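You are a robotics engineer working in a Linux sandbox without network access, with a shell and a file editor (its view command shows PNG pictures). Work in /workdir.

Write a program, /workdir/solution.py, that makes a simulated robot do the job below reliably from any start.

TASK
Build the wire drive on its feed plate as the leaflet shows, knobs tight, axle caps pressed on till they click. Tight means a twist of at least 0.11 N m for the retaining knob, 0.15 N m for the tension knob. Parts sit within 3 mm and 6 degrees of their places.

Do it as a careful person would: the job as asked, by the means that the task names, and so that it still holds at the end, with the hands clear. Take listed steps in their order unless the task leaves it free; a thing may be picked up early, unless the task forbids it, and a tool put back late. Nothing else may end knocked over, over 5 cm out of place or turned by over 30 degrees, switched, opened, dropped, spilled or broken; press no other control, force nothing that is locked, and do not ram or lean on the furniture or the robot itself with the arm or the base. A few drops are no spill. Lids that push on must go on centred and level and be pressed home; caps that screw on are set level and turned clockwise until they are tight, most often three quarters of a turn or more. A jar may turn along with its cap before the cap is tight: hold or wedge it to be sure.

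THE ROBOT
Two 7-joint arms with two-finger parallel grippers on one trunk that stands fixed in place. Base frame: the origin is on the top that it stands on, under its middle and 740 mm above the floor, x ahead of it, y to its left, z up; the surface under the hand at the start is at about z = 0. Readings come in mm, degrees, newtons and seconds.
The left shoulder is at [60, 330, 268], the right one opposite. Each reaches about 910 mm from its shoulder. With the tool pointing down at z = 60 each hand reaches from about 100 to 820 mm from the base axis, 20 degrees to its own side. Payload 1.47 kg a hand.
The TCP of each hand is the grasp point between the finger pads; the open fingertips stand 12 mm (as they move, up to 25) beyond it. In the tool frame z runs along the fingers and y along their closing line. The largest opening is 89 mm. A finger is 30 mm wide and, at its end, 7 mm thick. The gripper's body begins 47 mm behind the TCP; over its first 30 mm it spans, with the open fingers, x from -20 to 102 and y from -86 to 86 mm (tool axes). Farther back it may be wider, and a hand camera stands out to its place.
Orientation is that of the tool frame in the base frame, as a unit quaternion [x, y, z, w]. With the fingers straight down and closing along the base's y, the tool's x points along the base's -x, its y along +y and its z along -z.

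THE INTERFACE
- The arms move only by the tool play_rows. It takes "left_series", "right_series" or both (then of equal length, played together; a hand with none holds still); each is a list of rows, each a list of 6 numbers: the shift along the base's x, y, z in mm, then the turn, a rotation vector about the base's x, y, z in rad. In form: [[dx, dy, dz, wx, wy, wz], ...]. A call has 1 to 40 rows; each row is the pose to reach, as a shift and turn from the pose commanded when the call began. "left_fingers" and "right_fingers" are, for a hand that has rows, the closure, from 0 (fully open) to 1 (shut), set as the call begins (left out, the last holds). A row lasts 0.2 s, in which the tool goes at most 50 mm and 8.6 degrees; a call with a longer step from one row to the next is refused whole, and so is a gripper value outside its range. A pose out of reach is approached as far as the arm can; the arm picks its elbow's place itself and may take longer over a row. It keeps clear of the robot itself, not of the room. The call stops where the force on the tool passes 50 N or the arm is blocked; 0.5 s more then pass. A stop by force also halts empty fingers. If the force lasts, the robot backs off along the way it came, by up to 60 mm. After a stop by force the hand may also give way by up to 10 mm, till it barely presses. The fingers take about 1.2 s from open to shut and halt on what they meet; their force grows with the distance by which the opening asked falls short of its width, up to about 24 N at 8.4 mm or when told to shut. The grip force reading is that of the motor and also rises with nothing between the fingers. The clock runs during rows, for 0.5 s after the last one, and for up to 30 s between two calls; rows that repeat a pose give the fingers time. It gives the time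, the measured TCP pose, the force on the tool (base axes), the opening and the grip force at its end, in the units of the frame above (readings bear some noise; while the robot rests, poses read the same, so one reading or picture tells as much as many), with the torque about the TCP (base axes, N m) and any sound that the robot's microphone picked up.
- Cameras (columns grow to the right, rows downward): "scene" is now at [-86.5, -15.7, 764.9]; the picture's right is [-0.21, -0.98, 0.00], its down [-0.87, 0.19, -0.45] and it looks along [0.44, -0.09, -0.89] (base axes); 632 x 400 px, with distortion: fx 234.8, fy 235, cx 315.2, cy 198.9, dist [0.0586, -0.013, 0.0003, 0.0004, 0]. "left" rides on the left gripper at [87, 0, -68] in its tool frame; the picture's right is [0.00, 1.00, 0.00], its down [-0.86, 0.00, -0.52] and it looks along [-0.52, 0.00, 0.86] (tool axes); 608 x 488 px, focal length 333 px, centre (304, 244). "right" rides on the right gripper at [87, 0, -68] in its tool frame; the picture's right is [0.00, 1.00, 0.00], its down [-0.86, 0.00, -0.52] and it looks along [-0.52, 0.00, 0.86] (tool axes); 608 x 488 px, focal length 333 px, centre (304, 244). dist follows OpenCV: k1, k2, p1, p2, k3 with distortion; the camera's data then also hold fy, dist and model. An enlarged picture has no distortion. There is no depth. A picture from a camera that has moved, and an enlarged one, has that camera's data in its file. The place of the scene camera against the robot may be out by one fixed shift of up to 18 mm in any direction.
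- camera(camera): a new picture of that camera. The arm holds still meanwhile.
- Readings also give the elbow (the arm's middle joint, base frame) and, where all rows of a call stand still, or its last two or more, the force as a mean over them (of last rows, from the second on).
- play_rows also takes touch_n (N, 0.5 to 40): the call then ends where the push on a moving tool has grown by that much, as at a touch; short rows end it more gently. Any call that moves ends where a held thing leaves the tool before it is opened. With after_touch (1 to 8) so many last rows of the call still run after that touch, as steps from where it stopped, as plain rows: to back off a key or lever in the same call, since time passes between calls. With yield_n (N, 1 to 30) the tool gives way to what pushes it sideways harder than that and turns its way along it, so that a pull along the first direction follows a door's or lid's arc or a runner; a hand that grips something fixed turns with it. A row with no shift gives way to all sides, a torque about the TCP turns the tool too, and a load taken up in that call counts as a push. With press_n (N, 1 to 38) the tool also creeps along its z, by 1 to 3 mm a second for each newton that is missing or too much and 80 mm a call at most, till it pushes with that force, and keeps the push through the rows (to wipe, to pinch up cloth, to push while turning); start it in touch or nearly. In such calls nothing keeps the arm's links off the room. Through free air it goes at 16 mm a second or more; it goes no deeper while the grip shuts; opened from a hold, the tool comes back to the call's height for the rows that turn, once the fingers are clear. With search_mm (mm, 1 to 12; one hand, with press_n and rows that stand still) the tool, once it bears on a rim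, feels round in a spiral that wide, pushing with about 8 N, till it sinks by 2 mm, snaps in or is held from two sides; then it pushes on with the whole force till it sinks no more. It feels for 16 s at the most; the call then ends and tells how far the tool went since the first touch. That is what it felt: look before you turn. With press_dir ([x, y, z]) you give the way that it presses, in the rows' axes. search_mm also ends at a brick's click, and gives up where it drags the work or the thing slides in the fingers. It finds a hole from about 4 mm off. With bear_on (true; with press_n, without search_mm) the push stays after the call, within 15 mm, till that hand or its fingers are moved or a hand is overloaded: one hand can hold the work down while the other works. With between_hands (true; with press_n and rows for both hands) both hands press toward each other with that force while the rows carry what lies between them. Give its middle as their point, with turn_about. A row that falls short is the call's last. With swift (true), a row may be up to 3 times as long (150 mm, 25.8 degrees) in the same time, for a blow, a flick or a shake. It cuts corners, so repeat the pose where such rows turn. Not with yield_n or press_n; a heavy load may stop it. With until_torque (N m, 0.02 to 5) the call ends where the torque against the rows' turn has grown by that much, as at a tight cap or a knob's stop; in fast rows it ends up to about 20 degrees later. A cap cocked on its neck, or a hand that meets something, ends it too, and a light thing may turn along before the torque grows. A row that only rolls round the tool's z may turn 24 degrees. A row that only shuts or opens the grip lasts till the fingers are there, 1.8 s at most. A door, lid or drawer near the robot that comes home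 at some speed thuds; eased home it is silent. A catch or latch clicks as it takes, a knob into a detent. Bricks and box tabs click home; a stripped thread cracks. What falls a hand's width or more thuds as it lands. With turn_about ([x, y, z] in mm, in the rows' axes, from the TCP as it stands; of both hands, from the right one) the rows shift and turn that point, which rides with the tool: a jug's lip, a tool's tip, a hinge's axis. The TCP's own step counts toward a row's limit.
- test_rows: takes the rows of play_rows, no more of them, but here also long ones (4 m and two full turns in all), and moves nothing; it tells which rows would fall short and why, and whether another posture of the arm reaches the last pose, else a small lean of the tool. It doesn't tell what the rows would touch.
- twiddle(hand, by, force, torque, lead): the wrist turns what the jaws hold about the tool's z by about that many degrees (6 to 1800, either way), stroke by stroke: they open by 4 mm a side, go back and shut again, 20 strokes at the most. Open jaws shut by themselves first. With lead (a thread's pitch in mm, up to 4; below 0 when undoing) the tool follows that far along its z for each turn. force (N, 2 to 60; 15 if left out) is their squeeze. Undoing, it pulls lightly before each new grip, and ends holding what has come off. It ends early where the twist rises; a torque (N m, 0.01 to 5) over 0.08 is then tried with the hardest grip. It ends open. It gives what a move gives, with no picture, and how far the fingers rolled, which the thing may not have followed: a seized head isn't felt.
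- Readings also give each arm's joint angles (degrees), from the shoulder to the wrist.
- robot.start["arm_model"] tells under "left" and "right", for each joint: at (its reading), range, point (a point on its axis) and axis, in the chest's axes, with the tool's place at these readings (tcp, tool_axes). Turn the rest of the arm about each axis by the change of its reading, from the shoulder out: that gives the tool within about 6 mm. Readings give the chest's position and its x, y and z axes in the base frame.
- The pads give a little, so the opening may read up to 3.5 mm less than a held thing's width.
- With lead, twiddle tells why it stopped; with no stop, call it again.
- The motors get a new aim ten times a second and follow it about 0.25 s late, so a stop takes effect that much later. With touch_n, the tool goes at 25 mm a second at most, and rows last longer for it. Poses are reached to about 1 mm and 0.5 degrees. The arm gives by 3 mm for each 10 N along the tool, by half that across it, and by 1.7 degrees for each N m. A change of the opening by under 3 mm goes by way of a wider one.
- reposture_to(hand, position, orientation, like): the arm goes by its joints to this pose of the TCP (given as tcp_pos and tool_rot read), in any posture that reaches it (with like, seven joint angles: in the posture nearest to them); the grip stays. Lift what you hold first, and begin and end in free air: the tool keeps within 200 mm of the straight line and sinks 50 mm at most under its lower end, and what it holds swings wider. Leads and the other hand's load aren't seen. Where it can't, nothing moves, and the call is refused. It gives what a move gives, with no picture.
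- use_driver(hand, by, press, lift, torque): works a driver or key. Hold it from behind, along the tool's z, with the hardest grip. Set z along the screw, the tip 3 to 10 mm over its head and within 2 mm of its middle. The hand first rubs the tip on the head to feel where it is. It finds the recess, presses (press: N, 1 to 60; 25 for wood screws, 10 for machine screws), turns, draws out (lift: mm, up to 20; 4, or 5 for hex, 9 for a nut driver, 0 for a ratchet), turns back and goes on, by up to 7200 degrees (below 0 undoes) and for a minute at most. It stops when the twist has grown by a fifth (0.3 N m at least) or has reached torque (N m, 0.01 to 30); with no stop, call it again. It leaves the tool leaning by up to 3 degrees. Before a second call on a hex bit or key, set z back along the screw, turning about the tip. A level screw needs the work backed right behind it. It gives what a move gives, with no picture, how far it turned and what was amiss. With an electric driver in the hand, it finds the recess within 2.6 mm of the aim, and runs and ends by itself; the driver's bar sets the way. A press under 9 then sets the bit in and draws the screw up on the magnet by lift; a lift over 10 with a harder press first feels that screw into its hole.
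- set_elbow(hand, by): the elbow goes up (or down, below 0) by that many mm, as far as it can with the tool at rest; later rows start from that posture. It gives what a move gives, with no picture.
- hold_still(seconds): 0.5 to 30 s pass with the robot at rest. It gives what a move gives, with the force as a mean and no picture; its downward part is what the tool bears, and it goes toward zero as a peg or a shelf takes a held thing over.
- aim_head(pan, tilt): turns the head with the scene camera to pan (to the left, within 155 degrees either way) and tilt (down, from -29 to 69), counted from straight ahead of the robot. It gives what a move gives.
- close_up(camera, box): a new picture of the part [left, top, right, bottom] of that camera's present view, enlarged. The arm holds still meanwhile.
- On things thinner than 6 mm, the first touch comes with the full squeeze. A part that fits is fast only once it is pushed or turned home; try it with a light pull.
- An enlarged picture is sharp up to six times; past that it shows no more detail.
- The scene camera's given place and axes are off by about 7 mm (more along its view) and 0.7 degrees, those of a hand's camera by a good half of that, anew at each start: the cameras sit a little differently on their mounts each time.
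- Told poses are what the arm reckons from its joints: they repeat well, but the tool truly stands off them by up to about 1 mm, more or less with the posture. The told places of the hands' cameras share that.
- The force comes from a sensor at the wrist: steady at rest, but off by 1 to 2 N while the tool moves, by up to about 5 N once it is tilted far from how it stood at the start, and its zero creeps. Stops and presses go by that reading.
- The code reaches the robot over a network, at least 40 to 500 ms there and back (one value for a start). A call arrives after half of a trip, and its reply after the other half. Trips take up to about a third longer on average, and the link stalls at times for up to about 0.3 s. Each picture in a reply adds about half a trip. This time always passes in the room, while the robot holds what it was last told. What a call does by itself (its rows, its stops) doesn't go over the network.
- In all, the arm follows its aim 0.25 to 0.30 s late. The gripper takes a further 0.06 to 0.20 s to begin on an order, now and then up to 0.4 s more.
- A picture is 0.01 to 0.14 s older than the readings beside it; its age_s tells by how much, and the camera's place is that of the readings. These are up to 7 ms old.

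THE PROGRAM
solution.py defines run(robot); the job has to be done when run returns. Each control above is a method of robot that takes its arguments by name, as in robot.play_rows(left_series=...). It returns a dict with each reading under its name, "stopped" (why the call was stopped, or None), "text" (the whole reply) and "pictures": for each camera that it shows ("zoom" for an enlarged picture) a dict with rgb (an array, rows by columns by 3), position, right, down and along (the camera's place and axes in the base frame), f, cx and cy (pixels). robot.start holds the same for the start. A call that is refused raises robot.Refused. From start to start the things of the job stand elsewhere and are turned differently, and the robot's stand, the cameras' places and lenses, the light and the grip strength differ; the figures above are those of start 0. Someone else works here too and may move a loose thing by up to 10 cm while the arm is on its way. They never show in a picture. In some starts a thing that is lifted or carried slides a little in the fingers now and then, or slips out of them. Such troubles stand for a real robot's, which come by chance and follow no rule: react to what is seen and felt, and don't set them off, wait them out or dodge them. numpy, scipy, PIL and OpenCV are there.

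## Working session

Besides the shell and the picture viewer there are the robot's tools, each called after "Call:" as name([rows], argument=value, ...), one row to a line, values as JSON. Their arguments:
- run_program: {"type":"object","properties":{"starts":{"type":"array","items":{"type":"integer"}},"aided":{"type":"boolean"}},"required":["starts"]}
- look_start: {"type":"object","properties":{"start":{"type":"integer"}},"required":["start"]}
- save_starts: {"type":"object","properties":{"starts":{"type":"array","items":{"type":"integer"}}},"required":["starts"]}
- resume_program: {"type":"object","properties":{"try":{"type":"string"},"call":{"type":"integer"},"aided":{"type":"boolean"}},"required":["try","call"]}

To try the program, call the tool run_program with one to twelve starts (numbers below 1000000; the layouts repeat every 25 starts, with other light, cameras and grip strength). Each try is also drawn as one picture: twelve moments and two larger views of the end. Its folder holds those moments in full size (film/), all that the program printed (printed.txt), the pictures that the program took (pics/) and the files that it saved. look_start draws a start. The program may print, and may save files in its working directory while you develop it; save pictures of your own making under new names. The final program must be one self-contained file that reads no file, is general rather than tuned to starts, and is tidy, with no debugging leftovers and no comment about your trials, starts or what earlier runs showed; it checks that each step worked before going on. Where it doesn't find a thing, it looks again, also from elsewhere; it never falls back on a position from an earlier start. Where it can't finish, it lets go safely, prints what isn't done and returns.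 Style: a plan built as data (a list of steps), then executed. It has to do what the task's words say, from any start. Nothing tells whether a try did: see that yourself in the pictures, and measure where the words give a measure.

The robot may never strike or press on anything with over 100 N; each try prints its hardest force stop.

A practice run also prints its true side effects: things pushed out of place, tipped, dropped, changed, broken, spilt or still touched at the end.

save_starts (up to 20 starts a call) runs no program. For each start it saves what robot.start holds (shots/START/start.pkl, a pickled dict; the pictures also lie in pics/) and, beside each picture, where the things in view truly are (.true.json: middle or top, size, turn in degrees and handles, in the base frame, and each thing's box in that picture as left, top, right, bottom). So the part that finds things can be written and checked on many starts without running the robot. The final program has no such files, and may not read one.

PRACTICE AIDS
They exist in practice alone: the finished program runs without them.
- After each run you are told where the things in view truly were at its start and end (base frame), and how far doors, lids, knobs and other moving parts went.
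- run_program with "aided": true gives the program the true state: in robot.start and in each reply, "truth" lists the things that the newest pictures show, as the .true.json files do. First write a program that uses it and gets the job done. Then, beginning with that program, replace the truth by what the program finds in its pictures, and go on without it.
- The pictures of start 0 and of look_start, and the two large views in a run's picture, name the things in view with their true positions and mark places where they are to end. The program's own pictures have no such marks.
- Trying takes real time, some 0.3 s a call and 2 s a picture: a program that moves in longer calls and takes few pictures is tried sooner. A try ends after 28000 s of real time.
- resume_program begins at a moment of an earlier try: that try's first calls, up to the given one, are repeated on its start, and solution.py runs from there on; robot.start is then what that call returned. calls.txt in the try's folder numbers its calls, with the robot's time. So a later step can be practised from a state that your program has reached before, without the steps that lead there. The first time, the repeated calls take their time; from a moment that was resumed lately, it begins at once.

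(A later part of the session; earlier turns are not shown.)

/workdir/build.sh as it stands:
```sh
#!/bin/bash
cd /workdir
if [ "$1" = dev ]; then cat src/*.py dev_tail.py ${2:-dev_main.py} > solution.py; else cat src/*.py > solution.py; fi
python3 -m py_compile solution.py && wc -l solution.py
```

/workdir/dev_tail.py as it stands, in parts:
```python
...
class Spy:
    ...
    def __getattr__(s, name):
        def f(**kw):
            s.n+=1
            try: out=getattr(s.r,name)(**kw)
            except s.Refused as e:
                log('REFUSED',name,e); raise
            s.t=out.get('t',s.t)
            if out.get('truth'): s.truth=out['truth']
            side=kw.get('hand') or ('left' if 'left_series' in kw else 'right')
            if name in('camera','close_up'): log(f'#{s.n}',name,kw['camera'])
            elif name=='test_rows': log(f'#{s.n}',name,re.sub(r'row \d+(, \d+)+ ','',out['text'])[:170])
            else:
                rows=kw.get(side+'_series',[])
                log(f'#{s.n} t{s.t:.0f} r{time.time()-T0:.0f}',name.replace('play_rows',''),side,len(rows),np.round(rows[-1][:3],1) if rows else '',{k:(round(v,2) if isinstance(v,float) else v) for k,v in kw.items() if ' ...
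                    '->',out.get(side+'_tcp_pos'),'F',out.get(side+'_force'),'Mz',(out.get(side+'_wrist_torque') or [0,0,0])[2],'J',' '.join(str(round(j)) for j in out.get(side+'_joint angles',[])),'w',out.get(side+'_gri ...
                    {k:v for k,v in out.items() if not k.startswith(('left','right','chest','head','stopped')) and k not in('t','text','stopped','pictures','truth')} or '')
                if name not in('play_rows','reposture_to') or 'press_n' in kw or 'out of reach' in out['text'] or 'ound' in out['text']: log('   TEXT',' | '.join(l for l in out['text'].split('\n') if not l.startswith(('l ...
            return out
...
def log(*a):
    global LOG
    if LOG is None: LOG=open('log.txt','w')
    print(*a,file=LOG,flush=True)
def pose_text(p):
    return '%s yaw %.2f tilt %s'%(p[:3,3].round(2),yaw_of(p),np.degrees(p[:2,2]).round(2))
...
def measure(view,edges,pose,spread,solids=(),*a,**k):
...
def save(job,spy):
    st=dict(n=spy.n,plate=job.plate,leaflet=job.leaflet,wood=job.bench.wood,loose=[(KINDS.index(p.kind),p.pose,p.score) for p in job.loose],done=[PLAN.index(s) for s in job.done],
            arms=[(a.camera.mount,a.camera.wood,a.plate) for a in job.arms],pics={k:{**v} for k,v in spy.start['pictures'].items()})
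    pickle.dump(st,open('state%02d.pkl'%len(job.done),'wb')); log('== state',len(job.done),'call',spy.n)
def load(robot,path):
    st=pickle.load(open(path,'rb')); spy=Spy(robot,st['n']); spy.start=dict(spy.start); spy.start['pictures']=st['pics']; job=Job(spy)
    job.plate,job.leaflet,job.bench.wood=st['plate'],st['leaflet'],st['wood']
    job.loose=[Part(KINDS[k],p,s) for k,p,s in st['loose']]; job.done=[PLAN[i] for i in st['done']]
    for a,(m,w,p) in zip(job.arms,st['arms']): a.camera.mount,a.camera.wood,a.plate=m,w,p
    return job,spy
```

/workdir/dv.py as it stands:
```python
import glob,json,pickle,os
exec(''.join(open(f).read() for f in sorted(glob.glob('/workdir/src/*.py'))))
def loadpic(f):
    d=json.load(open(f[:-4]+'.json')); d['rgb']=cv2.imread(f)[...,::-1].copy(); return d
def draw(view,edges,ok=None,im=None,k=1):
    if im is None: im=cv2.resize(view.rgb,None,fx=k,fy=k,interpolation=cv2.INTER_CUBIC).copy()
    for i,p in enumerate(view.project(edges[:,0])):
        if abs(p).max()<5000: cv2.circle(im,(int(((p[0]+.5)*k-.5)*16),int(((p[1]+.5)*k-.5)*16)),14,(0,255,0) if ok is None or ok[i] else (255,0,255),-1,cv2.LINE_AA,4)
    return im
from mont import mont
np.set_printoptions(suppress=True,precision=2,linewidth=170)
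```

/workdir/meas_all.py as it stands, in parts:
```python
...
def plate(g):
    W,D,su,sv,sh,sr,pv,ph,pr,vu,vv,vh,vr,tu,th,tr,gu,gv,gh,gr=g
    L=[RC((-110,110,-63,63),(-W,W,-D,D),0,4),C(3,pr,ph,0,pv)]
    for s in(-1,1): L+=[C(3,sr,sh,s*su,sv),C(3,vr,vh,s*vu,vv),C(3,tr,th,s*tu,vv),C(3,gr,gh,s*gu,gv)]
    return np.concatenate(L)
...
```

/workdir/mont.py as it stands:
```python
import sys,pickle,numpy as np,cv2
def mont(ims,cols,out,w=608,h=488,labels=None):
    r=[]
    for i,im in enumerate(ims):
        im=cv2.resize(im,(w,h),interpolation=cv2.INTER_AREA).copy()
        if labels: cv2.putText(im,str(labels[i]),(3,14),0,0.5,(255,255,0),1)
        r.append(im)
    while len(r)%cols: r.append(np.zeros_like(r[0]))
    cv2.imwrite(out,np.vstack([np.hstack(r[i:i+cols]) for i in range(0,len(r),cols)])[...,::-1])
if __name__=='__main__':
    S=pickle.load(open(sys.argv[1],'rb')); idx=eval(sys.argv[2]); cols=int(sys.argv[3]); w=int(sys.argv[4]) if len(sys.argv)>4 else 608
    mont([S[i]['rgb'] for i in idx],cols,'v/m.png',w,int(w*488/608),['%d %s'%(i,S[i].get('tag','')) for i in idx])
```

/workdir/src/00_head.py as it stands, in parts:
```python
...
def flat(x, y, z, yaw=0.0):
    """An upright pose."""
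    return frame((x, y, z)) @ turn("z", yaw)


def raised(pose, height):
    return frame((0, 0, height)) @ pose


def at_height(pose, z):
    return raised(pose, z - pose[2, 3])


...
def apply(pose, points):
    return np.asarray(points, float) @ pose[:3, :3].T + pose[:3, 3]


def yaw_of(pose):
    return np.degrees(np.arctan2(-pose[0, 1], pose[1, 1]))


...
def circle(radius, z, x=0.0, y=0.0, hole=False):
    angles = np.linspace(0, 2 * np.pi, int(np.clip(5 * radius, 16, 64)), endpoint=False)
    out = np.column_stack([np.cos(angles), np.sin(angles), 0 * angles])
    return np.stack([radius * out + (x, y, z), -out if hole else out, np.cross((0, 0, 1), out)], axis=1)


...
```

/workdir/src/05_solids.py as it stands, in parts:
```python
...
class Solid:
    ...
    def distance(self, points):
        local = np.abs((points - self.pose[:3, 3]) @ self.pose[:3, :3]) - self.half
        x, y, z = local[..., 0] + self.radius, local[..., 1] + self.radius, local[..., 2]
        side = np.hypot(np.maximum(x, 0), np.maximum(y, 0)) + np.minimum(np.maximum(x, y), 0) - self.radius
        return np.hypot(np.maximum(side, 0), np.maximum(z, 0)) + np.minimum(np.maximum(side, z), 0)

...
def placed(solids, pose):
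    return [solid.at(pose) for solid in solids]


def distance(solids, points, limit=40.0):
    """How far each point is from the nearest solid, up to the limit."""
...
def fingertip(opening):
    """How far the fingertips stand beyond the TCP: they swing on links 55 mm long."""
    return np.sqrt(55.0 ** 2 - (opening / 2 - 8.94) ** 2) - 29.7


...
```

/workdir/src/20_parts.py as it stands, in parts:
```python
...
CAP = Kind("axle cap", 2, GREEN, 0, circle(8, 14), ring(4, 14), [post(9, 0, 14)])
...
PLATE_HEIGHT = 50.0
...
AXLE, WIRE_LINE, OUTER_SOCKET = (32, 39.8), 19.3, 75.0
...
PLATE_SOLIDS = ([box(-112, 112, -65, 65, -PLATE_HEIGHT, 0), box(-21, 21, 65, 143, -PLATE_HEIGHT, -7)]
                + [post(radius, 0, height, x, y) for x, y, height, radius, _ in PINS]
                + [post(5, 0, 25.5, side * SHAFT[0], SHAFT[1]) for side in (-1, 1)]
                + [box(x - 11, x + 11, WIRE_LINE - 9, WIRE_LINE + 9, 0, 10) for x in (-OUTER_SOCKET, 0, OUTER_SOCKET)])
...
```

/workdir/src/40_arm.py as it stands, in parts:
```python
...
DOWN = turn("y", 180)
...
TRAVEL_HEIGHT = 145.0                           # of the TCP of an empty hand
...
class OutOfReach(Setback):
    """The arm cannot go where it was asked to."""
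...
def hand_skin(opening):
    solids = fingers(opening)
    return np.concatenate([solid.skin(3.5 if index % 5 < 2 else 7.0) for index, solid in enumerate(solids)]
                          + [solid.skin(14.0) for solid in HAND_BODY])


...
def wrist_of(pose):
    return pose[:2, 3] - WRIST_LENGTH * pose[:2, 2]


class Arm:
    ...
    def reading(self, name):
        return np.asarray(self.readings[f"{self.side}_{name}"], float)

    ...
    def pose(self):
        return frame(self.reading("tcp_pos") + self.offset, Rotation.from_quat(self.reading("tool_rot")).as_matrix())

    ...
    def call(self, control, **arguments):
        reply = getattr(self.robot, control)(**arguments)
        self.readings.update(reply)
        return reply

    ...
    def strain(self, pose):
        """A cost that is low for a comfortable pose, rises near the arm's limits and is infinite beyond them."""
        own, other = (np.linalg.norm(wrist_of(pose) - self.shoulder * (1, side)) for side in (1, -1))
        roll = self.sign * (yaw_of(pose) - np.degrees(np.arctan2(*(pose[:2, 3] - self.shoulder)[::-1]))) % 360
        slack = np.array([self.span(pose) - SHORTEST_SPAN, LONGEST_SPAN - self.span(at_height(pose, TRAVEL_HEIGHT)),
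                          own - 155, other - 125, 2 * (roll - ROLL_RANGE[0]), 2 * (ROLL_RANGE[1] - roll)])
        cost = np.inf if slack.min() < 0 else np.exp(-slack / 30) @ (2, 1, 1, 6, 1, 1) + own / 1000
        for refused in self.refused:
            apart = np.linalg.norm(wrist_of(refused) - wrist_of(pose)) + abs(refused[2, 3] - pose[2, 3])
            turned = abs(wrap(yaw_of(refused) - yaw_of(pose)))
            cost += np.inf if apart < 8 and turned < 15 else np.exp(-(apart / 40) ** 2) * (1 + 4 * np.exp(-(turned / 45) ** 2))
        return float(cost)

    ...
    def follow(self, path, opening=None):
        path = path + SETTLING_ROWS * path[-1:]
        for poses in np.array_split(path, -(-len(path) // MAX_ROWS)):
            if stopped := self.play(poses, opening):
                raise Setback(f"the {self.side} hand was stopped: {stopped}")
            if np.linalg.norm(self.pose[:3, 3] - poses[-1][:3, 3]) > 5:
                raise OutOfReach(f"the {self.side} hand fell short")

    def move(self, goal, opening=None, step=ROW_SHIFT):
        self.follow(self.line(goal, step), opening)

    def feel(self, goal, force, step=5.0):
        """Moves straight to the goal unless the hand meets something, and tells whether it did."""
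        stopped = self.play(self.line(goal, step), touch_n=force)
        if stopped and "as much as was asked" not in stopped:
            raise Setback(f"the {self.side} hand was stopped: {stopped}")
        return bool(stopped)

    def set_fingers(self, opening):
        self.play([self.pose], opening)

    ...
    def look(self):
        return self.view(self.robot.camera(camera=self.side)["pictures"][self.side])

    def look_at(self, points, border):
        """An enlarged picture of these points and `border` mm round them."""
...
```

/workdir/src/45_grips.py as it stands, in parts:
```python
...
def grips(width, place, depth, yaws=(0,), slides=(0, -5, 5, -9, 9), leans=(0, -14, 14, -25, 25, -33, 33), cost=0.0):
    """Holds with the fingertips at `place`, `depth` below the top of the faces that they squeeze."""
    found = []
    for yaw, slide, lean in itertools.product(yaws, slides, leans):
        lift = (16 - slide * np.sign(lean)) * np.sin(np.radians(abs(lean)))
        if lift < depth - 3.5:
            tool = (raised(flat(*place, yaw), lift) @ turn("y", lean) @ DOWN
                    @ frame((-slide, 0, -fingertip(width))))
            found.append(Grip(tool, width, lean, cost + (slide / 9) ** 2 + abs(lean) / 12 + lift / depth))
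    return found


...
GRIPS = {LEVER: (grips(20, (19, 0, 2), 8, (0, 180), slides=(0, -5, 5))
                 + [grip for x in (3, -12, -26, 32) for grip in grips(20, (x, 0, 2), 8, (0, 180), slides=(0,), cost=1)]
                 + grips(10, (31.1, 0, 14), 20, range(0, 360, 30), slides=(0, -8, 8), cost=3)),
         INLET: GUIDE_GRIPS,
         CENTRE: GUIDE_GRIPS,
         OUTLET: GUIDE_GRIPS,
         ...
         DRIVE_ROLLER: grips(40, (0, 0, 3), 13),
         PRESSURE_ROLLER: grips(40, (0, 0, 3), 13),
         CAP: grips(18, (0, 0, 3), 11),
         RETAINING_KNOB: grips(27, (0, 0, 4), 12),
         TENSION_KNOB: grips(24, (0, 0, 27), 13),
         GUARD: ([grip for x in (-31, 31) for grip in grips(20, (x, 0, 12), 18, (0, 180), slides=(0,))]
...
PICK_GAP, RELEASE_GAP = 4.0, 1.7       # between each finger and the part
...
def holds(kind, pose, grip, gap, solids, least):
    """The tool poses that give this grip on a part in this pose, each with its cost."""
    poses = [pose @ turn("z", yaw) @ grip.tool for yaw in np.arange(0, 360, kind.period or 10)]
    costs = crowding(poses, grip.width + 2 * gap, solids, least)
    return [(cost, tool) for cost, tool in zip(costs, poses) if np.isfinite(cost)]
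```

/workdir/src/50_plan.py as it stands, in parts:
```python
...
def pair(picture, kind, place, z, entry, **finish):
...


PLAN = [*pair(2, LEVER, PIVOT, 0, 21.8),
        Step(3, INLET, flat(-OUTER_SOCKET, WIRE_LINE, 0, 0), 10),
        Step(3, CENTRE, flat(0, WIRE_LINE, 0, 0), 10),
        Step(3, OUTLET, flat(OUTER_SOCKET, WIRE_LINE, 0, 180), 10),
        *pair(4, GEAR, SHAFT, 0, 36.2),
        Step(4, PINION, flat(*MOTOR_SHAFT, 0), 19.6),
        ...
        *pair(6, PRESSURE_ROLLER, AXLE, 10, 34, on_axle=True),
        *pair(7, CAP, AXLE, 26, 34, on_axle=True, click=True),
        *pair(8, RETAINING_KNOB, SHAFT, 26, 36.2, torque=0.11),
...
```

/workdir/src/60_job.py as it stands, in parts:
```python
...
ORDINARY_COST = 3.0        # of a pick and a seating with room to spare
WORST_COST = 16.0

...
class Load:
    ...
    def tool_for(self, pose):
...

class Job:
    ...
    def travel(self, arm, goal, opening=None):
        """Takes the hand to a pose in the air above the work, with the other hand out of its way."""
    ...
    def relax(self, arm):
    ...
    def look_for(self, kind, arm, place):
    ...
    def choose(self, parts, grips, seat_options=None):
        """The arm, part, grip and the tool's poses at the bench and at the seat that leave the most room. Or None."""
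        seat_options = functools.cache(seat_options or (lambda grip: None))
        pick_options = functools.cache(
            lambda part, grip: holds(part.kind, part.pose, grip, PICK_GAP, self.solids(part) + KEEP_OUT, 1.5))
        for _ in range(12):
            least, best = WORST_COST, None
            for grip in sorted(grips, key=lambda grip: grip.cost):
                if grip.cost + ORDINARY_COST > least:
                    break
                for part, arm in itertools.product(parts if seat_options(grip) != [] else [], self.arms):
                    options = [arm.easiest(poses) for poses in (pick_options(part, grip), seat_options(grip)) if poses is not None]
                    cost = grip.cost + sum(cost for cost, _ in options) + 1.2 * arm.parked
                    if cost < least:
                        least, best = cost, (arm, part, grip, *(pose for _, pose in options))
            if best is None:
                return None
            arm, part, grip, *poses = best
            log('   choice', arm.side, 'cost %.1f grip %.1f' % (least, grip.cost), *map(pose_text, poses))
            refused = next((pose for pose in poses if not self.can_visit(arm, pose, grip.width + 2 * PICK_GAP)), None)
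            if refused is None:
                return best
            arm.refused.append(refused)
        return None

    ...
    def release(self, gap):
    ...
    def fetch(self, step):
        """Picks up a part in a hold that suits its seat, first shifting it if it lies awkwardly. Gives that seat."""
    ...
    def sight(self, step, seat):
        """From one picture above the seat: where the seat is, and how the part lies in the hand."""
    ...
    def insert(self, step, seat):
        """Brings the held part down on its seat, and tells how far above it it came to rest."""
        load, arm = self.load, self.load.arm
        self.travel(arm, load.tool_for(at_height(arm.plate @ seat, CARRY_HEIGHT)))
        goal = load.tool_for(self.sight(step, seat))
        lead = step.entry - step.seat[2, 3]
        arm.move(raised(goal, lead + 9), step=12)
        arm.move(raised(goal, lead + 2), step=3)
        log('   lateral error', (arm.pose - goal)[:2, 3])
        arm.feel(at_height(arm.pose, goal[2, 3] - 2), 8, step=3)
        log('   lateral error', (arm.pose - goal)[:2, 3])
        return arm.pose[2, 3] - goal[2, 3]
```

Call:
resume_program(try="021_start0", call=226)

```text
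start 0: the program crashed; ended at 463 s after 20 calls; force stops 0; side effects: none; picture: runs/025_start0/film.png
truly, at the start (base frame, mm): pressure lever middle [90.0, 137.0, 17.0], turned -64.0 degrees; carrier gear middle [98.0, -37.0, 5.0], turned 75.0 degrees; grooved drive roller middle [269.0, 145.0, 8.0], turned -28.0 degrees; smooth pressure roller middle [359.0, 179.0, 8.0], turned -103.0 degrees; pressure lever middle [435.0, -332.0, 17.0], turned -6.0 degrees; carrier gear middle [184.0, -305.0, 5.0], turned -115.0 degrees; grooved drive roller middle [419.0, -171.0, 8.0], turned -89.0 degrees; smooth pressure roller middle [588.0, -397.0, 8.0], turned -11.0 degrees; motor pinion middle [449.0, 105.0, 13.0], turned 2.0 degrees; inlet guide middle [412.0, 47.0, 18.0], turned 92.0 degrees; centre guide middle [145.0, -180.0, 18.0], turned 169.0 degrees; outlet guide middle [257.0, -288.0, 18.0], turned 66.0 degrees; gear guard middle [210.0, 273.0, 15.0], turned -45.0 degrees; retaining knob middle [367.0, -6.0, 8.0], turned 121.0 degrees; tension knob middle [373.0, 102.0, 20.0], turned 108.0 degrees; axle cap middle [177.0, 55.0, 7.0], turned 20.0 degrees
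truly, at the end (base frame, mm): pressure lever middle [291.0, -121.0, 67.0], turned -93.0 degrees; carrier gear middle [249.0, -28.0, 55.0], turned 135.0 degrees; grooved drive roller middle [269.0, 145.0, 8.0], turned -28.0 degrees; smooth pressure roller middle [359.0, 179.0, 8.0], turned -103.0 degrees; pressure lever middle [290.0, 1.0, 67.0], turned 90.0 degrees; carrier gear middle [184.0, -305.0, 5.0], turned -115.0 degrees; grooved drive roller middle [419.0, -171.0, 8.0], turned -89.0 degrees; smooth pressure roller middle [588.0, -397.0, 8.0], turned -11.0 degrees; motor pinion middle [449.0, 105.0, 13.0], turned 2.0 degrees; inlet guide middle [270.0, 7.0, 68.0], turned -90.0 degrees; centre guide middle [270.0, -60.0, 68.0], turned 90.0 degrees; outlet guide middle [270.0, -127.0, 68.0], turned -90.0 degrees; gear guard middle [210.0, 273.0, 15.0], turned -45.0 degrees; retaining knob middle [367.0, -6.0, 8.0], turned 121.0 degrees; tension knob middle [373.0, 102.0, 20.0], turned 108.0 degrees; axle cap middle [177.0, 55.0, 7.0], turned 20.0 degrees
Traceback (most recent call last):
  File "solution.py", line 1395, in run
    seat=job.fetch(step); break
  File "solution.py", line 1296, in fetch
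    self.pick(*choice)
    ~~~~~~~~~^^^^^^^^^
  File "solution.py", line 1235, in pick
    raise Setback(f"the fingers met something beside the {kind.name}")
<run_path>.Setback: the fingers met something beside the carrier gear
```

```bash
cd /workdir && cat runs/025_start0/log.txt | tail -22| cut -c1-250
```

```text
   choice left cost 3.9 grip 1.7 [ 185.22 -298.03   29.43] yaw 70.00 tilt [ -4.74 -13.03]
#233 test_rows left hand would fall short: (row 6: the arm would meet the other arm; short by 35.0 mm and 3.0 degrees; another posture of the arm reaches the last pose)
   choice left cost 5.6 grip 1.8 [ 188.57 -294.26   27.01] yaw -120.00 tilt [ -6.93 -12.  ]
#234 test_rows left hand would fall short: (row 18: the arm would meet the other arm; short by 10.0 mm and 5.0 degrees; another posture of the arm reaches the last pose)
   choice left cost 6.1 grip 1.7 [ 187.71 -307.32   29.43] yaw -40.00 tilt [-10.62   8.91]
#235 test_rows left hand would fall short: (row 16: the arm would meet the other arm; short by 14.0 mm and 6.0 degrees; no clear posture reaches the last pose from here; it does with th
   choice left cost 4.7 grip 3.5 [ 199.16 -294.34   23.16] yaw -150.00 tilt [-20.97 -12.11]
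#236 test_rows left hand would fall short: (row 19: the arm would meet the other arm; short by 14.0 mm and 6.0 degrees; another posture of the arm reaches the last pose)
   choice left cost 5.2 grip 3.5 [ 201.62 -303.55   23.16] yaw 180.00 tilt [-24.21   0.  ]
#237 test_rows left hand would fall short: (row 14: the arm would meet the other arm; short by 11.0 mm and 3.0 degrees; another posture of the arm reaches the last pose)
   choice right cost 5.4 grip 3.5 [ 201.34 -300.35   23.16] yaw -170.00 tilt [-23.85  -4.2 ]
#238 t446 r31  left 35 [-276.1  851.1   70.3] {} -> [-26.6, 822.2, 330.3] F [0.5, 0.1, 0.0] Mz -0.01 J -32 14 -77 95 14 82 -10 w 42.5  
#239 t449 r34 reposture_to left 0  {'hand': 'left'} -> [-26.3, 822.5, 330.5] F [0.6, 0.1, -0.2] Mz -0.02 J -90 4 -10 95 1 81 0 w 42.5  
#240 test_rows every row is in reach
#241 t455 r40  right 26 [ 228.3  521.6 -185.3] {'right_fingers': 0.47} -> [201.8, -300.7, 144.7] F [-0.2, -0.2, -0.1] Mz -0.04 J -16 -44 27 163 14 84 -15 w 47.7  
#242 camera right
   measure 1 pick d [ 0.85 -1.86 -0.  ] dyaw 0.00 tilt [-0. -0.] share 0.58 n 93
#243 t458 r46  right 6 [ -0.   -1.7 -78.7] {} -> [201.0, -302.2, 65.8] F [-0.4, 0.0, -0.2] Mz -0.02 J -18 -31 33 170 17 63 -13 w 47.7  
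#244 close_up right
   measure 2 pick d [-0.39 -0.01  0.  ] dyaw -0.00 tilt [0. 0.] share 0.98 n 93
#245 t461 r52  right 5 [  0.5  -0.2 -23.7] {} -> [202.1, -301.9, 42.3] F [-0.5, -0.4, 0.2] Mz -0.04 J -19 -24 35 171 17 56 -13 w 47.4  
#246 t463 r54  right 4 [ -0.6  -0.5 -19.8] {'touch_n': 5} -> [201.4, -302.6, 27.7] F [-0.2, 0.9, 1.6] Mz 0.0 J -20 -19 36 172 16 51 -11 w 44.0 stopped in row 4 (right hand): the force on the tool changed by as much as was asked; the  
```

```bash
cd /workdir && python3 - <<'E'
s=open('src/45_grips.py').read()
s=s.replace("(16 - slide * np.sign(lean))","(16 + slide * np.sign(lean))")
open('src/45_grips.py','w').write(s)
s=open('src/40_arm.py').read()
s=s.replace('''        own, other = (np.linalg.norm(wrist_of(pose) - self.shoulder * (1, side)) for side in (1, -1))
''','''        own = np.linalg.norm(wrist_of(pose) - self.shoulder)
        other = np.linalg.norm([wrist_of(pose), pose[:2, 3]] - self.shoulder * (1, -1), axis=1).min()
''').replace("own - 155, other - 125,","own - 155, other - 130,").replace("(2, 1, 1, 6, 1, 1)","(2, 1, 1, 12, 1, 1)")
open('src/40_arm.py','w').write(s)
E
./build.sh dev
```

```text
1405 solution.py
```

Call:
resume_program(try="021_start0", call=226)

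```text
start 0: the program crashed; ended at 711 s after 143 calls; force stops 0; side effects: none; picture: runs/026_start0/film.png
truly, at the start (base frame, mm): pressure lever middle [90.0, 137.0, 17.0], turned -64.0 degrees; carrier gear middle [98.0, -37.0, 5.0], turned 75.0 degrees; grooved drive roller middle [269.0, 145.0, 8.0], turned -28.0 degrees; smooth pressure roller middle [359.0, 179.0, 8.0], turned -103.0 degrees; pressure lever middle [435.0, -332.0, 17.0], turned -6.0 degrees; carrier gear middle [184.0, -305.0, 5.0], turned -115.0 degrees; grooved drive roller middle [419.0, -171.0, 8.0], turned -89.0 degrees; smooth pressure roller middle [588.0, -397.0, 8.0], turned -11.0 degrees; motor pinion middle [449.0, 105.0, 13.0], turned 2.0 degrees; inlet guide middle [412.0, 47.0, 18.0], turned 92.0 degrees; centre guide middle [145.0, -180.0, 18.0], turned 169.0 degrees; outlet guide middle [257.0, -288.0, 18.0], turned 66.0 degrees; gear guard middle [210.0, 273.0, 15.0], turned -45.0 degrees; retaining knob middle [367.0, -6.0, 8.0], turned 121.0 degrees; tension knob middle [373.0, 102.0, 20.0], turned 108.0 degrees; axle cap middle [177.0, 55.0, 7.0], turned 20.0 degrees
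truly, at the end (base frame, mm): pressure lever middle [291.0, -121.0, 67.0], turned -93.0 degrees; carrier gear middle [249.0, -28.0, 55.0], turned 135.0 degrees; grooved drive roller middle [250.0, -92.0, 68.0], turned -48.0 degrees; smooth pressure roller middle [359.0, 179.0, 8.0], turned -103.0 degrees; pressure lever middle [291.0, 1.0, 67.0], turned 93.0 degrees; carrier gear middle [249.0, -92.0, 55.0], turned -45.0 degrees; grooved drive roller middle [250.0, -28.0, 68.0], turned -19.0 degrees; smooth pressure roller middle [400.0, -280.0, 8.0], turned -21.0 degrees; motor pinion middle [231.0, -60.0, 63.0], turned 123.0 degrees; inlet guide middle [270.0, 7.0, 68.0], turned -90.0 degrees; centre guide middle [270.0, -60.0, 68.0], turned 90.0 degrees; outlet guide middle [270.0, -127.0, 68.0], turned -90.0 degrees; gear guard middle [210.0, 273.0, 15.0], turned -45.0 degrees; retaining knob middle [367.0, -6.0, 8.0], turned 121.0 degrees; tension knob middle [373.0, 102.0, 20.0], turned 108.0 degrees; axle cap middle [177.0, 55.0, 7.0], turned 20.0 degrees
step 4: carrier gear on the torch side right 0.4 [ 0.1 -0.2  0.3]
step 4: motor pinion right -0.3 [-0.9 -0.7  3.3]
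step 5: drive roller on the wire-in side right -0.5 [-0.3 -0.3  2.6]
step 5: drive roller on the torch side right 0.1 [-0.6  1.1  2.6]
Traceback (most recent call last):
  File "solution.py", line 1396, in run
    seat=job.fetch(step); break
  File "solution.py", line 1299, in fetch
    raise Setback(f"there is no way to hold the {kind.name}")
<run_path>.Setback: there is no way to hold the pressure roller
```

```bash
cd /workdir; grep -n "=====\|choice\|short\|lateral\|== state" runs/026_start0/log.txt | cut -c1-220 | tail -50
```

```text
4:===== step 4: carrier gear on the torch side
5:   choice right cost 5.8 grip 3.5 [ 185.28 -303.18   30.76] yaw -170.00 tilt [-23.85  -4.2 ]
27:   choice right cost 8.6 grip 0.0 [ 279.31 -279.88   26.28] yaw -169.96 tilt [-0. -0.] [249.73 -91.55  76.28] yaw -90.17 tilt [-0. -0.]
48:   lateral error [ 0.58 -0.17]
50:   lateral error [0.28 0.93]
51:short 0.42157354025465565 held [ 0.26  0.04 26.12] yaw 0.01 tilt [-0.36  0.23] grip [ 0.    0.   26.28] yaw 0.00 tilt [-0.  0.]
54:== state 7 call 264
55:===== step 4: motor pinion
56:   choice right cost 8.2 grip 0.3 [454.34 107.    38.3 ] yaw -160.00 tilt [-0. -0.] [227.6  -56.27  88.3 ] yaw -40.17 tilt [ 0. -0.]
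77:   lateral error [0.16 0.19]
79:   lateral error [-0.24  0.89]
80:short -0.32403112915586973 held [-5.63 -0.03 38.74] yaw 0.01 tilt [0.04 0.26] grip [-5.   0.  38.3] yaw 0.00 tilt [-0.  0.]
83:== state 8 call 282
84:===== step 5: drive roller on the wire-in side
85:   choice right cost 7.6 grip 0.0 [ 418.52 -170.93   27.18] yaw -160.00 tilt [-0. -0.] [249.92 -27.55  87.18] yaw -90.17 tilt [-0. -0.]
106:   lateral error [ 0.36 -0.31]
108:   lateral error [0.46 0.09]
109:short -0.537314834652804 held [ 0.59  0.1  26.8 ] yaw -0.04 tilt [ 0.08 -0.36] grip [ 0.    0.   27.18] yaw 0.00 tilt [-0.  0.]
114:== state 9 call 302
115:===== step 5: drive roller on the torch side
116:   choice right cost 14.0 grip 0.0 [269.54 144.95  27.18] yaw -70.00 tilt [ 0. -0.] [249.73 -91.55  87.18] yaw -90.17 tilt [-0. -0.]
137:   lateral error [ 0.11 -0.23]
139:   lateral error [0.41 0.47]
140:short 0.09340681241413051 held [-0.53  0.11 27.72] yaw 0.08 tilt [ 0.1  -0.44] grip [ 0.    0.   27.18] yaw 0.00 tilt [-0.  0.]
143:== state 10 call 320
144:===== step 6: pressure roller on the wire-in side
145:   choice right cost 0.5 grip 0.0 [ 588.02 -396.35   27.18] yaw 170.00 tilt [-0.  0.]
166:   choice right cost 0.4 grip 0.0 [ 400.9  -279.64   27.18] yaw -169.79 tilt [-0. -0.]
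186:   choice right cost 0.4 grip 0.0 [ 401.24 -280.01   27.18] yaw -170.00 tilt [-0. -0.]
```

```bash
cd /workdir
sed -i 's/PRESSURE_ROLLER: grips(40, (0, 0, 3), 13),/PRESSURE_ROLLER: grips(40, (0, 0, 7.5), 8.5) + grips(40, (0, 0, 3), 13, cost=0.5),/' src/45_grips.py
cat > t_seat.py <<'E'
from dv import *
for i,step in enumerate(PLAN):
    solids=PLATE_SOLIDS+[s for st in PLAN[:i] for s in placed(st.kind.solids,st.seat)]
    out=[]
    for g in GRIPS[step.kind]:
        if g.lean: continue
        for c,t in holds(step.kind,step.seat,g,RELEASE_GAP,solids,0.6):
            gap=distance(solids,apply(t,hand_skin(g.width+2*RELEASE_GAP))).min()
            out.append((round(c+g.cost,1),int(round(yaw_of(t))),(np.linalg.inv(step.seat)@t)[:3,3].round().astype(int).tolist(),round(gap,1)))
    out.sort()
    print(step.name,len(out),*[('c%.1f y%d %s gap%.1f'%o) for o in out[:5]],sep=' | ')
E
python3 t_seat.py
```

```text
step 2: pressure lever on the wire-in side | 38 | c1.9 y0 [24, 0, 27] gap2.1 | c1.9 y180 [24, 0, 27] gap2.1 | c2.2 y0 [19, 0, 27] gap2.1 | c2.2 y180 [19, 0, 27] gap2.1 | c3.0 y0 [32, 0, 27] gap2.1
step 2: pressure lever on the torch side | 38 | c1.9 y0 [24, 0, 27] gap2.1 | c1.9 y180 [24, 0, 27] gap2.1 | c2.2 y0 [19, 0, 27] gap2.1 | c2.2 y180 [19, 0, 27] gap2.1 | c3.0 y0 [32, 0, 27] gap2.1
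step 3: inlet guide on the wire-in side | 20 | c1.5 y-90 [0, -5, 49] gap6.9 | c1.5 y90 [0, -5, 49] gap6.9 | c2.0 y-90 [0, -9, 49] gap10.8 | c2.0 y90 [0, -9, 49] gap10.8 | c2.1 y-90 [0, 0, 49] gap2.7
step 3: centre guide | 40 | c0.3 y0 [0, 0, 42] gap6.9 | c0.3 y0 [0, 0, 42] gap6.9 | c0.3 y180 [0, 0, 42] gap6.9 | c0.3 y180 [0, 0, 42] gap6.9 | c1.0 y0 [-5, 0, 42] gap6.1
step 3: outlet guide on the torch side | 20 | c1.5 y-90 [0, 5, 49] gap6.9 | c1.5 y90 [0, 5, 49] gap6.9 | c2.0 y-90 [0, 9, 49] gap10.8 | c2.0 y90 [0, 9, 49] gap10.8 | c2.1 y-90 [0, 0, 49] gap2.7
step 4: carrier gear on the wire-in side | 4 | c6.5 y0 [0, 0, 26] gap1.2 | c6.5 y180 [0, 0, 26] gap1.2 | c10.8 y-170 [5, 1, 26] gap0.7 | c10.8 y10 [5, 1, 26] gap0.7
step 4: carrier gear on the torch side | 4 | c6.5 y0 [0, 0, 26] gap1.2 | c6.5 y180 [0, 0, 26] gap1.2 | c10.8 y-10 [5, -1, 26] gap0.7 | c10.8 y170 [5, -1, 26] gap0.7
step 4: motor pinion | 148 | c1.9 y-130 [-3, -4, 38] gap3.0 | c1.9 y-50 [3, -4, 38] gap3.0 | c1.9 y50 [-3, -4, 38] gap3.0 | c1.9 y130 [3, -4, 38] gap3.0 | c2.0 y0 [0, 0, 38] gap3.0
step 5: drive roller on the wire-in side | 2 | c6.8 y0 [0, 0, 27] gap0.7 | c6.8 y180 [0, 0, 27] gap0.7
step 5: drive roller on the torch side | 2 | c6.8 y0 [0, 0, 27] gap0.7 | c6.8 y180 [0, 0, 27] gap0.7
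step 6: pressure roller on the wire-in side | 12 | c2.8 y-90 [0, 9, 32] gap2.2 | c2.8 y90 [0, 9, 32] gap2.2 | c3.6 y-90 [0, 5, 32] gap2.2 | c3.6 y90 [0, 5, 32] gap2.2 | c4.4 y-80 [-2, 9, 32] gap1.8
step 6: pressure roller on the torch side | 12 | c2.8 y-90 [0, -9, 32] gap2.2 | c2.8 y90 [0, -9, 32] gap2.2 | c3.7 y-90 [0, -5, 32] gap2.2 | c3.7 y90 [0, -5, 32] gap2.2 | c4.5 y-100 [-2, -9, 32] gap1.8
step 7: axle cap on the wire-in side | 174 | c1.5 y-70 [-2, 5, 28] gap3.0 | c1.5 y110 [-2, 5, 28] gap3.0 | c1.6 y-80 [-1, 5, 28] gap3.0 | c1.6 y100 [-1, 5, 28] gap3.0 | c1.7 y-60 [-2, 4, 28] gap3.0
step 7: axle cap on the torch side | 174 | c1.5 y-110 [-2, -5, 28] gap3.0 | c1.5 y70 [-2, -5, 28] gap3.0 | c1.6 y-100 [-1, -5, 28] gap3.0 | c1.6 y80 [-1, -5, 28] gap3.0 | c1.7 y-170 [0, 0, 28] gap3.0
step 8: retaining knob on the wire-in side | 160 | c1.1 y-120 [-2, -4, 29] gap4.2 | c1.1 y-110 [-2, -5, 29] gap4.2 | c1.1 y60 [-2, -4, 29] gap4.2 | c1.1 y70 [-2, -5, 29] gap4.2 | c1.2 y-120 [0, 0, 29] gap4.2
step 8: retaining knob on the torch side | 160 | c1.1 y-70 [-2, 5, 29] gap4.2 | c1.1 y-60 [-2, 4, 29] gap4.2 | c1.1 y110 [-2, 5, 29] gap4.2 | c1.1 y120 [-2, 4, 29] gap4.2 | c1.2 y-80 [-1, 5, 29] gap4.2
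step 9: tension knob on the wire-in side | 180 | c0.1 y-60 [0, 0, 52] gap7.6 | c0.1 y120 [0, 0, 52] gap7.6 | c0.2 y-50 [0, 0, 52] gap6.4 | c0.2 y130 [0, 0, 52] gap6.4 | c0.3 y-60 [-2, 4, 52] gap11.9
step 9: tension knob on the torch side | 180 | c0.1 y-120 [0, 0, 52] gap7.6 | c0.1 y60 [0, 0, 52] gap7.6 | c0.2 y-130 [0, 0, 52] gap6.4 | c0.2 y50 [0, 0, 52] gap6.4 | c0.3 y-130 [-3, -4, 52] gap9.6
step 10: gear guard | 8 | c1.6 y0 [-31, 0, 37] gap3.6 | c1.6 y0 [31, 0, 37] gap3.6 | c1.6 y180 [-31, 0, 37] gap3.6 | c1.6 y180 [31, 0, 37] gap3.6 | c2.3 y0 [-38, 0, 37] gap3.7
```

```bash
cd /workdir && python3 - <<'E'
s=open('src/60_job.py').read()
s=s.replace("least, best = WORST_COST, None","least, best = np.inf, None")
s=s.replace("                    if cost < least:\n","                    if cost < least and options[0][0] < WORST_PICK:\n")
s=s.replace("WORST_COST = 16.0","WORST_PICK = 9.0")
open('src/60_job.py','w').write(s)
E
cat > dev_main.py <<'E'
def get(job,step):
    log('=====',step.name)
    while True:
        try:
            return job.fetch(step)
        except Missing as m:
            print(m); arm=[a for a in job.arms if not a.parked][0]
            arm.move(at_height(arm.pose,TRAVEL_HEIGHT)); job.loose.remove(m.part); job.look_for(step.kind,arm,m.part.place)
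def snap(arm,job,step,name):
    v=arm.look_at(apply(arm.plate@step.seat,circle(22,8)[:,0]),5); cv2.imwrite(name+'.jpg',v.rgb[...,::-1])
def run(robot):
    job,spy=load(robot,'/workdir/runs/026_start0/state10.pkl')
    for step in PLAN[len(job.done):15]:
        seat=get(job,step)
        arm=job.load.arm
        short=job.insert(step,seat)
        log('short',short,'held',pose_text(job.load.held),'grip',pose_text(np.linalg.inv(job.load.grip.tool)))
        print(step.name,arm.side,round(short,1),arm.reading('force'))
        if step.click:
            z0=arm.pose[2,3]-short
            snap(arm,job,step,'a%d0'%len(job.done))
            for f in (12,20,30,38):
                arm.feel(raised(arm.pose,-14),f,step=2); log('   now short',arm.pose[2,3]-z0, arm.readings['text'][-300:].replace('\n',' | '))
            snap(arm,job,step,'a%d1'%len(job.done))
        elif step.torque:
            snap(arm,job,step,'b0'); log('== call',spy.n); break
        elif short>3: break
        job.release(RELEASE_GAP); job.done.append(step); job.relax(arm); save(job,spy)
E
./build.sh dev
```

```text
1414 solution.py
```

Call:
resume_program(try="026_start0", call=320)

```text
start 0: the program crashed; ended at 749 s after 62 calls; force stops 0; side effects: none; picture: runs/027_start0/film.png
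truly, at the start (base frame, mm): pressure lever middle [90.0, 137.0, 17.0], turned -64.0 degrees; carrier gear middle [98.0, -37.0, 5.0], turned 75.0 degrees; grooved drive roller middle [269.0, 145.0, 8.0], turned -28.0 degrees; smooth pressure roller middle [359.0, 179.0, 8.0], turned -103.0 degrees; pressure lever middle [435.0, -332.0, 17.0], turned -6.0 degrees; carrier gear middle [184.0, -305.0, 5.0], turned -115.0 degrees; grooved drive roller middle [419.0, -171.0, 8.0], turned -89.0 degrees; smooth pressure roller middle [588.0, -397.0, 8.0], turned -11.0 degrees; motor pinion middle [449.0, 105.0, 13.0], turned 2.0 degrees; inlet guide middle [412.0, 47.0, 18.0], turned 92.0 degrees; centre guide middle [145.0, -180.0, 18.0], turned 169.0 degrees; outlet guide middle [257.0, -288.0, 18.0], turned 66.0 degrees; gear guard middle [210.0, 273.0, 15.0], turned -45.0 degrees; retaining knob middle [367.0, -6.0, 8.0], turned 121.0 degrees; tension knob middle [373.0, 102.0, 20.0], turned 108.0 degrees; axle cap middle [177.0, 55.0, 7.0], turned 20.0 degrees
truly, at the end (base frame, mm): pressure lever middle [291.0, -120.0, 67.0], turned -93.0 degrees; carrier gear middle [249.0, -28.0, 55.0], turned 135.0 degrees; grooved drive roller middle [250.0, -92.0, 68.0], turned -48.0 degrees; smooth pressure roller middle [293.0, -92.0, 68.0], turned -143.0 degrees; pressure lever middle [291.0, 1.0, 67.0], turned 92.0 degrees; carrier gear middle [249.0, -92.0, 55.0], turned -45.0 degrees; grooved drive roller middle [250.0, -28.0, 68.0], turned -19.0 degrees; smooth pressure roller middle [292.0, -27.0, 68.0], turned -61.0 degrees; motor pinion middle [231.0, -60.0, 63.0], turned 123.0 degrees; inlet guide middle [270.0, 7.0, 68.0], turned -90.0 degrees; centre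 guide middle [270.0, -60.0, 68.0], turned 90.0 degrees; outlet guide middle [270.0, -127.0, 68.0], turned -90.0 degrees; gear guard middle [210.0, 273.0, 15.0], turned -45.0 degrees; retaining knob middle [367.0, -6.0, 8.0], turned 121.0 degrees; tension knob middle [373.0, 102.0, 20.0], turned 108.0 degrees; axle cap middle [292.0, -27.0, 84.0], turned -114.0 degrees
step 6: pressure roller on the wire-in side right -0.2 [-0.4 -1.1  2.7]
step 6: pressure roller on the torch side right -0.1 [-0.9 -1.1  2.4]
step 7: axle cap on the wire-in side right 0.8 [-0.8 -1.7  4.2]
Traceback (most recent call last):
  File "solution.py", line 1414, in run
    job.release(RELEASE_GAP); job.done.append(step); job.relax(arm); save(job,spy)
    ~~~~~~~~~~~^^^^^^^^^^^^^
  File "solution.py", line 1281, in release
    arm.move(at_height(arm.pose, TRAVEL_HEIGHT + 10), step=20)
    ~~~~~~~~^^^^^^^^^^^^^^^^^^^^^^^^^^^^^^^^^^^^^^^^^^^^^^^^^^
  File "solution.py", line 895, in move
    self.follow(self.line(goal, step), opening)
    ~~~~~~~~~~~^^^^^^^^^^^^^^^^^^^^^^^^^^^^^^^^
  File "solution.py", line 892, in follow
    raise OutOfReach(f"the {self.side} hand fell short")
<run_path>.OutOfReach: the right hand fell short
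```

```bash
cd /workdir; grep -n "=====\|choice\|^short\|lateral\|== state\|sight" runs/027_start0/log.txt | cut -c1-200 | head -24; tail -22 runs/027_start0/log.txt | cut -c1-330
```

```text
1:===== step 6: pressure roller on the wire-in side
2:   choice right cost 3.7 grip 1.0 [ 593.81 -389.45   31.68] yaw -130.00 tilt [-0. -0.] [300.32 -27.7   91.68] yaw 179.83 tilt [-0.  0.]
21:   measure 4 sight d [-0.05 -0.49  0.01] dyaw 0.00 tilt [ 0. -0.] share 0.87 n 39
22:   measure 5 sight d [1.94 0.5  0.  ] dyaw 0.00 tilt [ 0. -0.] share 1.00 n 18
23:   measure 6 sight d [-0.09 -0.36  0.13] dyaw 0.00 tilt [0.11 0.09] share 1.00 n 163
26:   lateral error [ 0.42 -0.01]
28:   lateral error [0.32 0.19]
29:short -0.2084394647194472 held [-9.11  0.   31.54] yaw 0.25 tilt [0.15 0.02] grip [-9.    0.   31.68] yaw 0.00 tilt [-0.  0.]
32:== state 11 call 340
33:===== step 6: pressure roller on the torch side
34:   choice right cost 9.2 grip 1.0 [366.4  184.68  31.68] yaw -140.00 tilt [-0. -0.] [300.13 -91.69  91.68] yaw 179.83 tilt [-0.  0.]
51:   measure 10 sight d [0.17 0.19 0.02] dyaw 0.00 tilt [-0. -0.] share 0.89 n 37
52:   measure 11 sight d [ 2.06 -0.6   0.  ] dyaw 0.00 tilt [-0. -0.] share 0.89 n 18
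53:   measure 12 sight d [-0.04  0.02  0.05] dyaw 0.00 tilt [-0.04  0.08] share 1.00 n 161
56:   lateral error [0.4  0.28]
58:   lateral error [0.4  0.88]
59:short -0.1045940305201043 held [-8.73  0.05 32.71] yaw 0.17 tilt [-0.15 -0.12] grip [-9.    0.   31.68] yaw 0.00 tilt [-0.  0.]
62:== state 12 call 358
63:===== step 7: axle cap on the wire-in side
64:   choice right cost 5.4 grip 0.3 [171.31  58.96  28.3 ] yaw -30.00 tilt [ 0. -0.] [296.02 -25.97 104.3 ] yaw -160.17 tilt [-0. -0.]
81:   measure 16 sight d [-0.26 -0.45 -0.22] dyaw -0.01 tilt [-0. -0.] share 0.94 n 54
82:   measure 17 sight d [2.37 0.74 0.  ] dyaw -0.00 tilt [-0. -0.] share 0.94 n 18
83:   measure 18 sight d [-0.76 -0.22 -0.54] dyaw 0.00 tilt [-0.42 -0.44] share 0.97 n 37
86:   lateral error [-0.12 -0.28]
#371 close_up right
   measure 16 sight d [-0.26 -0.45 -0.22] dyaw -0.01 tilt [-0. -0.] share 0.94 n 54
   measure 17 sight d [2.37 0.74 0.  ] dyaw -0.00 tilt [-0. -0.] share 0.94 n 18
   measure 18 sight d [-0.76 -0.22 -0.54] dyaw 0.00 tilt [-0.42 -0.44] share 0.97 n 37
#372 t731 r510  right 5 [  2.1   0.9 -24.4] {} -> [297.2, -25.4, 121.2] F [0.2, -0.2, -0.3] Mz -0.01 J 46 -6 6 143 1 43 31 w 17.8  
#373 t733 r513  right 5 [ 0.7 -0.4 -7.5] {} -> [297.8, -26.1, 113.1] F [-0.1, 0.2, -0.2] Mz 0.01 J 46 -5 6 144 2 42 31 w 17.8  
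   lateral error [-0.12 -0.28]
#374 t735 r517  right 4 [  0.    0.  -11.4] {'touch_n': 8} -> [298.3, -25.6, 104.5] F [-0.8, -1.7, 4.2] Mz 0.0 J 46 -4 6 144 2 40 31 w 17.8  {'heard': 'snap'}
   lateral error [0.38 0.22]
short 0.8402880342540584 held [-4.76  0.12 28.29] yaw -0.19 tilt [-0.56 -0.24] grip [-5.   0.  28.3] yaw 0.00 tilt [-0.  0.]
#375 close_up right
#376 t737 r527  right 7 [  0.   0. -14.] {'touch_n': 12} -> [298.3, -25.9, 104.4] F [-0.5, -1.1, 0.8] Mz -0.01 J 46 -4 6 144 2 41 31 w 17.8 stopped in row 4 (right hand): the force on the tool changed by as much as was asked; the  
   now short 0.763891566640936 0, -200.0] | chest position: [0.0, 0.1, 268.0] | chest axes: [[1.0, 0.0, 0.0], [0.0, 1.0, 0.0], [0.0, 0.0, 1.0]] | head pan, tilt: [-12.0, 62.9] | stopped in row 4 (right hand): the force on the tool changed by as much as was asked; the commanded pose now lies on the row's line, as far along as the
#377 t739 r533  right 7 [  0.   0. -14.] {'touch_n': 20} -> [299.2, -25.6, 101.8] F [0.3, -0.7, -0.9] Mz 0.01 J 46 -3 6 144 2 40 31 w 17.8 stopped in row 7 (right hand): the force on the tool changed by as much as was asked; the  
   now short -1.8361084333590725 0, -200.0] | chest position: [0.0, 0.1, 268.0] | chest axes: [[1.0, 0.0, 0.0], [0.0, 1.0, 0.0], [0.0, 0.0, 1.0]] | head pan, tilt: [-12.0, 62.9] | stopped in row 7 (right hand): the force on the tool changed by as much as was asked; the commanded pose now lies on the row's line, as far along as t
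#378 t742 r541  right 7 [  0.   0. -14.] {'touch_n': 30} -> [298.4, -25.5, 100.9] F [-0.2, -1.7, 1.3] Mz 0.0 J 46 -3 6 144 1 40 31 w 17.8 stopped in row 7 (right hand): the force on the tool changed by as much as was asked; the  
   now short -2.736108433359064 0, -200.0] | chest position: [0.0, 0.1, 268.0] | chest axes: [[1.0, 0.0, 0.0], [0.0, 1.0, 0.0], [0.0, 0.0, 1.0]] | head pan, tilt: [-12.0, 62.9] | stopped in row 7 (right hand): the force on the tool changed by as much as was asked; the commanded pose now lies on the row's line, as far along as th
#379 t744 r551  right 7 [  0.   0. -14.] {'touch_n': 38} -> [299.3, -25.2, 100.6] F [-7.0, -12.1, 31.1] Mz 0.16 J 45 -3 6 144 2 40 30 w 17.8  
   now short -3.0361084333590753 .2 | right_joint angles: [45.4, -3.2, 6.2, 143.9, 1.8, 39.8, 30.5] | right_elbow: [81.1, -300.9, 563.8] | right joints allow a turn about the tool's z of: [140.0, -200.0] | chest position: [-0.1, 0.1, 268.0] | chest axes: [[1.0, 0.0, 0.0003], [0.0, 1.0, 0.0], [-0.0003, 0.0, 1.0]] | head pan, tilt
#380 close_up right
#381 t747 r565  right 1 [0. 0. 0.] {'right_fingers': 0.76} -> [299.4, -25.2, 101.0] F [0.4, 0.1, -0.1] Mz 0.0 J 45 -3 6 144 2 40 31 w 21.5  
#382 t749 r569  right 5 [ 0.   0.  53.5] {} -> [298.0, -26.4, 139.7] F [0.0, 0.0, -0.5] Mz -0.01 J 45 -8 6 142 2 47 31 w 21.5  
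```

```bash
cd /workdir
python3 - <<'E'
s=open('src/40_arm.py').read()
s=s.replace('''            if np.linalg.norm(self.pose[:3, 3] - poses[-1][:3, 3]) > 5:
                raise OutOfReach(f"the {self.side} hand fell short")
''','''            if np.linalg.norm(self.pose[:3, 3] - poses[-1][:3, 3]) > 3 and "out of reach" in self.readings["text"]:
                raise OutOfReach(f"the {self.side} hand fell short")
''')
open('src/40_arm.py','w').write(s)
s=open('src/50_plan.py').read()
s=s.replace("pair(7, CAP, AXLE, 26,","pair(7, CAP, AXLE, 27,")
open('src/50_plan.py','w').write(s)
s=open('src/45_grips.py').read()
s=s.replace("RETAINING_KNOB: grips(27, (0, 0, 4), 12)","RETAINING_KNOB: grips(27, (0, 0, 5), 11)").replace("grips(24, (0, 0, 27), 13)","grips(24, (0, 0, 28), 12)")
open('src/45_grips.py','w').write(s)
s=open('src/60_job.py').read()
s=s.replace("        goal = load.tool_for(self.sight(step, seat))\n","        self.seen = self.sight(step, seat)\n        goal = load.tool_for(self.seen)\n")
open('src/60_job.py','w').write(s)
s=open('dev_tail.py').read()
s=s.replace("'left joints','right joints'","'left joints allow','right joints allow'")
open('dev_tail.py','w').write(s)
E
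cat > dev_main.py <<'E'
def get(job,step):
    log('=====',step.name)
    while True:
        try:
            return job.fetch(step)
        except Missing as m:
            print(m); arm=[a for a in job.arms if not a.parked][0]
            arm.move(at_height(arm.pose,TRAVEL_HEIGHT)); job.loose.remove(m.part); job.look_for(step.kind,arm,m.part.place)
def snap(arm,job,step,name):
    v=arm.look_at(apply(arm.plate@step.seat,circle(22,step.kind.height-4)[:,0]),5); cv2.imwrite(name+'.jpg',v.rgb[...,::-1])
    if step.torque:
        p,sh=measure(v,step.kind.edges,at_height(job.seen,job.zk),(.3,.3,3,0,0,0),(),4,reaches=(3,2.5,1.8,1.2,.8)); job.zk=p[2,3]
        log('   knob above seat',p[2,3]-job.seen[2,3],sh)
def run(robot):
    job,spy=load(robot,'/workdir/runs/027_start0/state12.pkl')
    for step in PLAN[len(job.done):]:
        seat=get(job,step)
        arm=job.load.arm; grip=job.load.grip
        short=job.insert(step,seat)
        log('short',short,'held',pose_text(job.load.held),'grip',pose_text(np.linalg.inv(job.load.grip.tool)))
        print(step.name,arm.side,round(short,1),arm.reading('force'))
        if step.torque:
            job.zk=job.seen[2,3]+short
            snap(arm,job,step,'b%d_0'%len(job.done))
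            arm.set_fingers(grip.width+2*RELEASE_GAP)
            pose=arm.pose.copy(); pose[:2,3]=job.seen[:2,3]
            for k in range(4):
                pose=arm.pose.copy(); pose[:2,3]=job.seen[:2,3]
                arm.move(at_height(pose,PLATE_HEIGHT+38.3+fingertip(grip.width)+max(0,job.zk-job.seen[2,3])*.6))
                r=arm.call('twiddle',hand=arm.side,by=360,force=15,torque=1.6*step.torque,lead=1.0)
                snap(arm,job,step,'b%d_%d'%(len(job.done),k+1))
                if r['stopped']: break
            job.load=None; arm.move(at_height(arm.pose,TRAVEL_HEIGHT+10),step=20)
        else: job.release(RELEASE_GAP)
        job.done.append(step); job.relax(arm); save(job,spy)
    job.travel(arm,flat(*job.plate[:2,3],190,yaw_of(arm.pose))@DOWN)
    cv2.imwrite('c.jpg',arm.look().rgb[...,::-1])
E
./build.sh dev
```

```text
1424 solution.py
```

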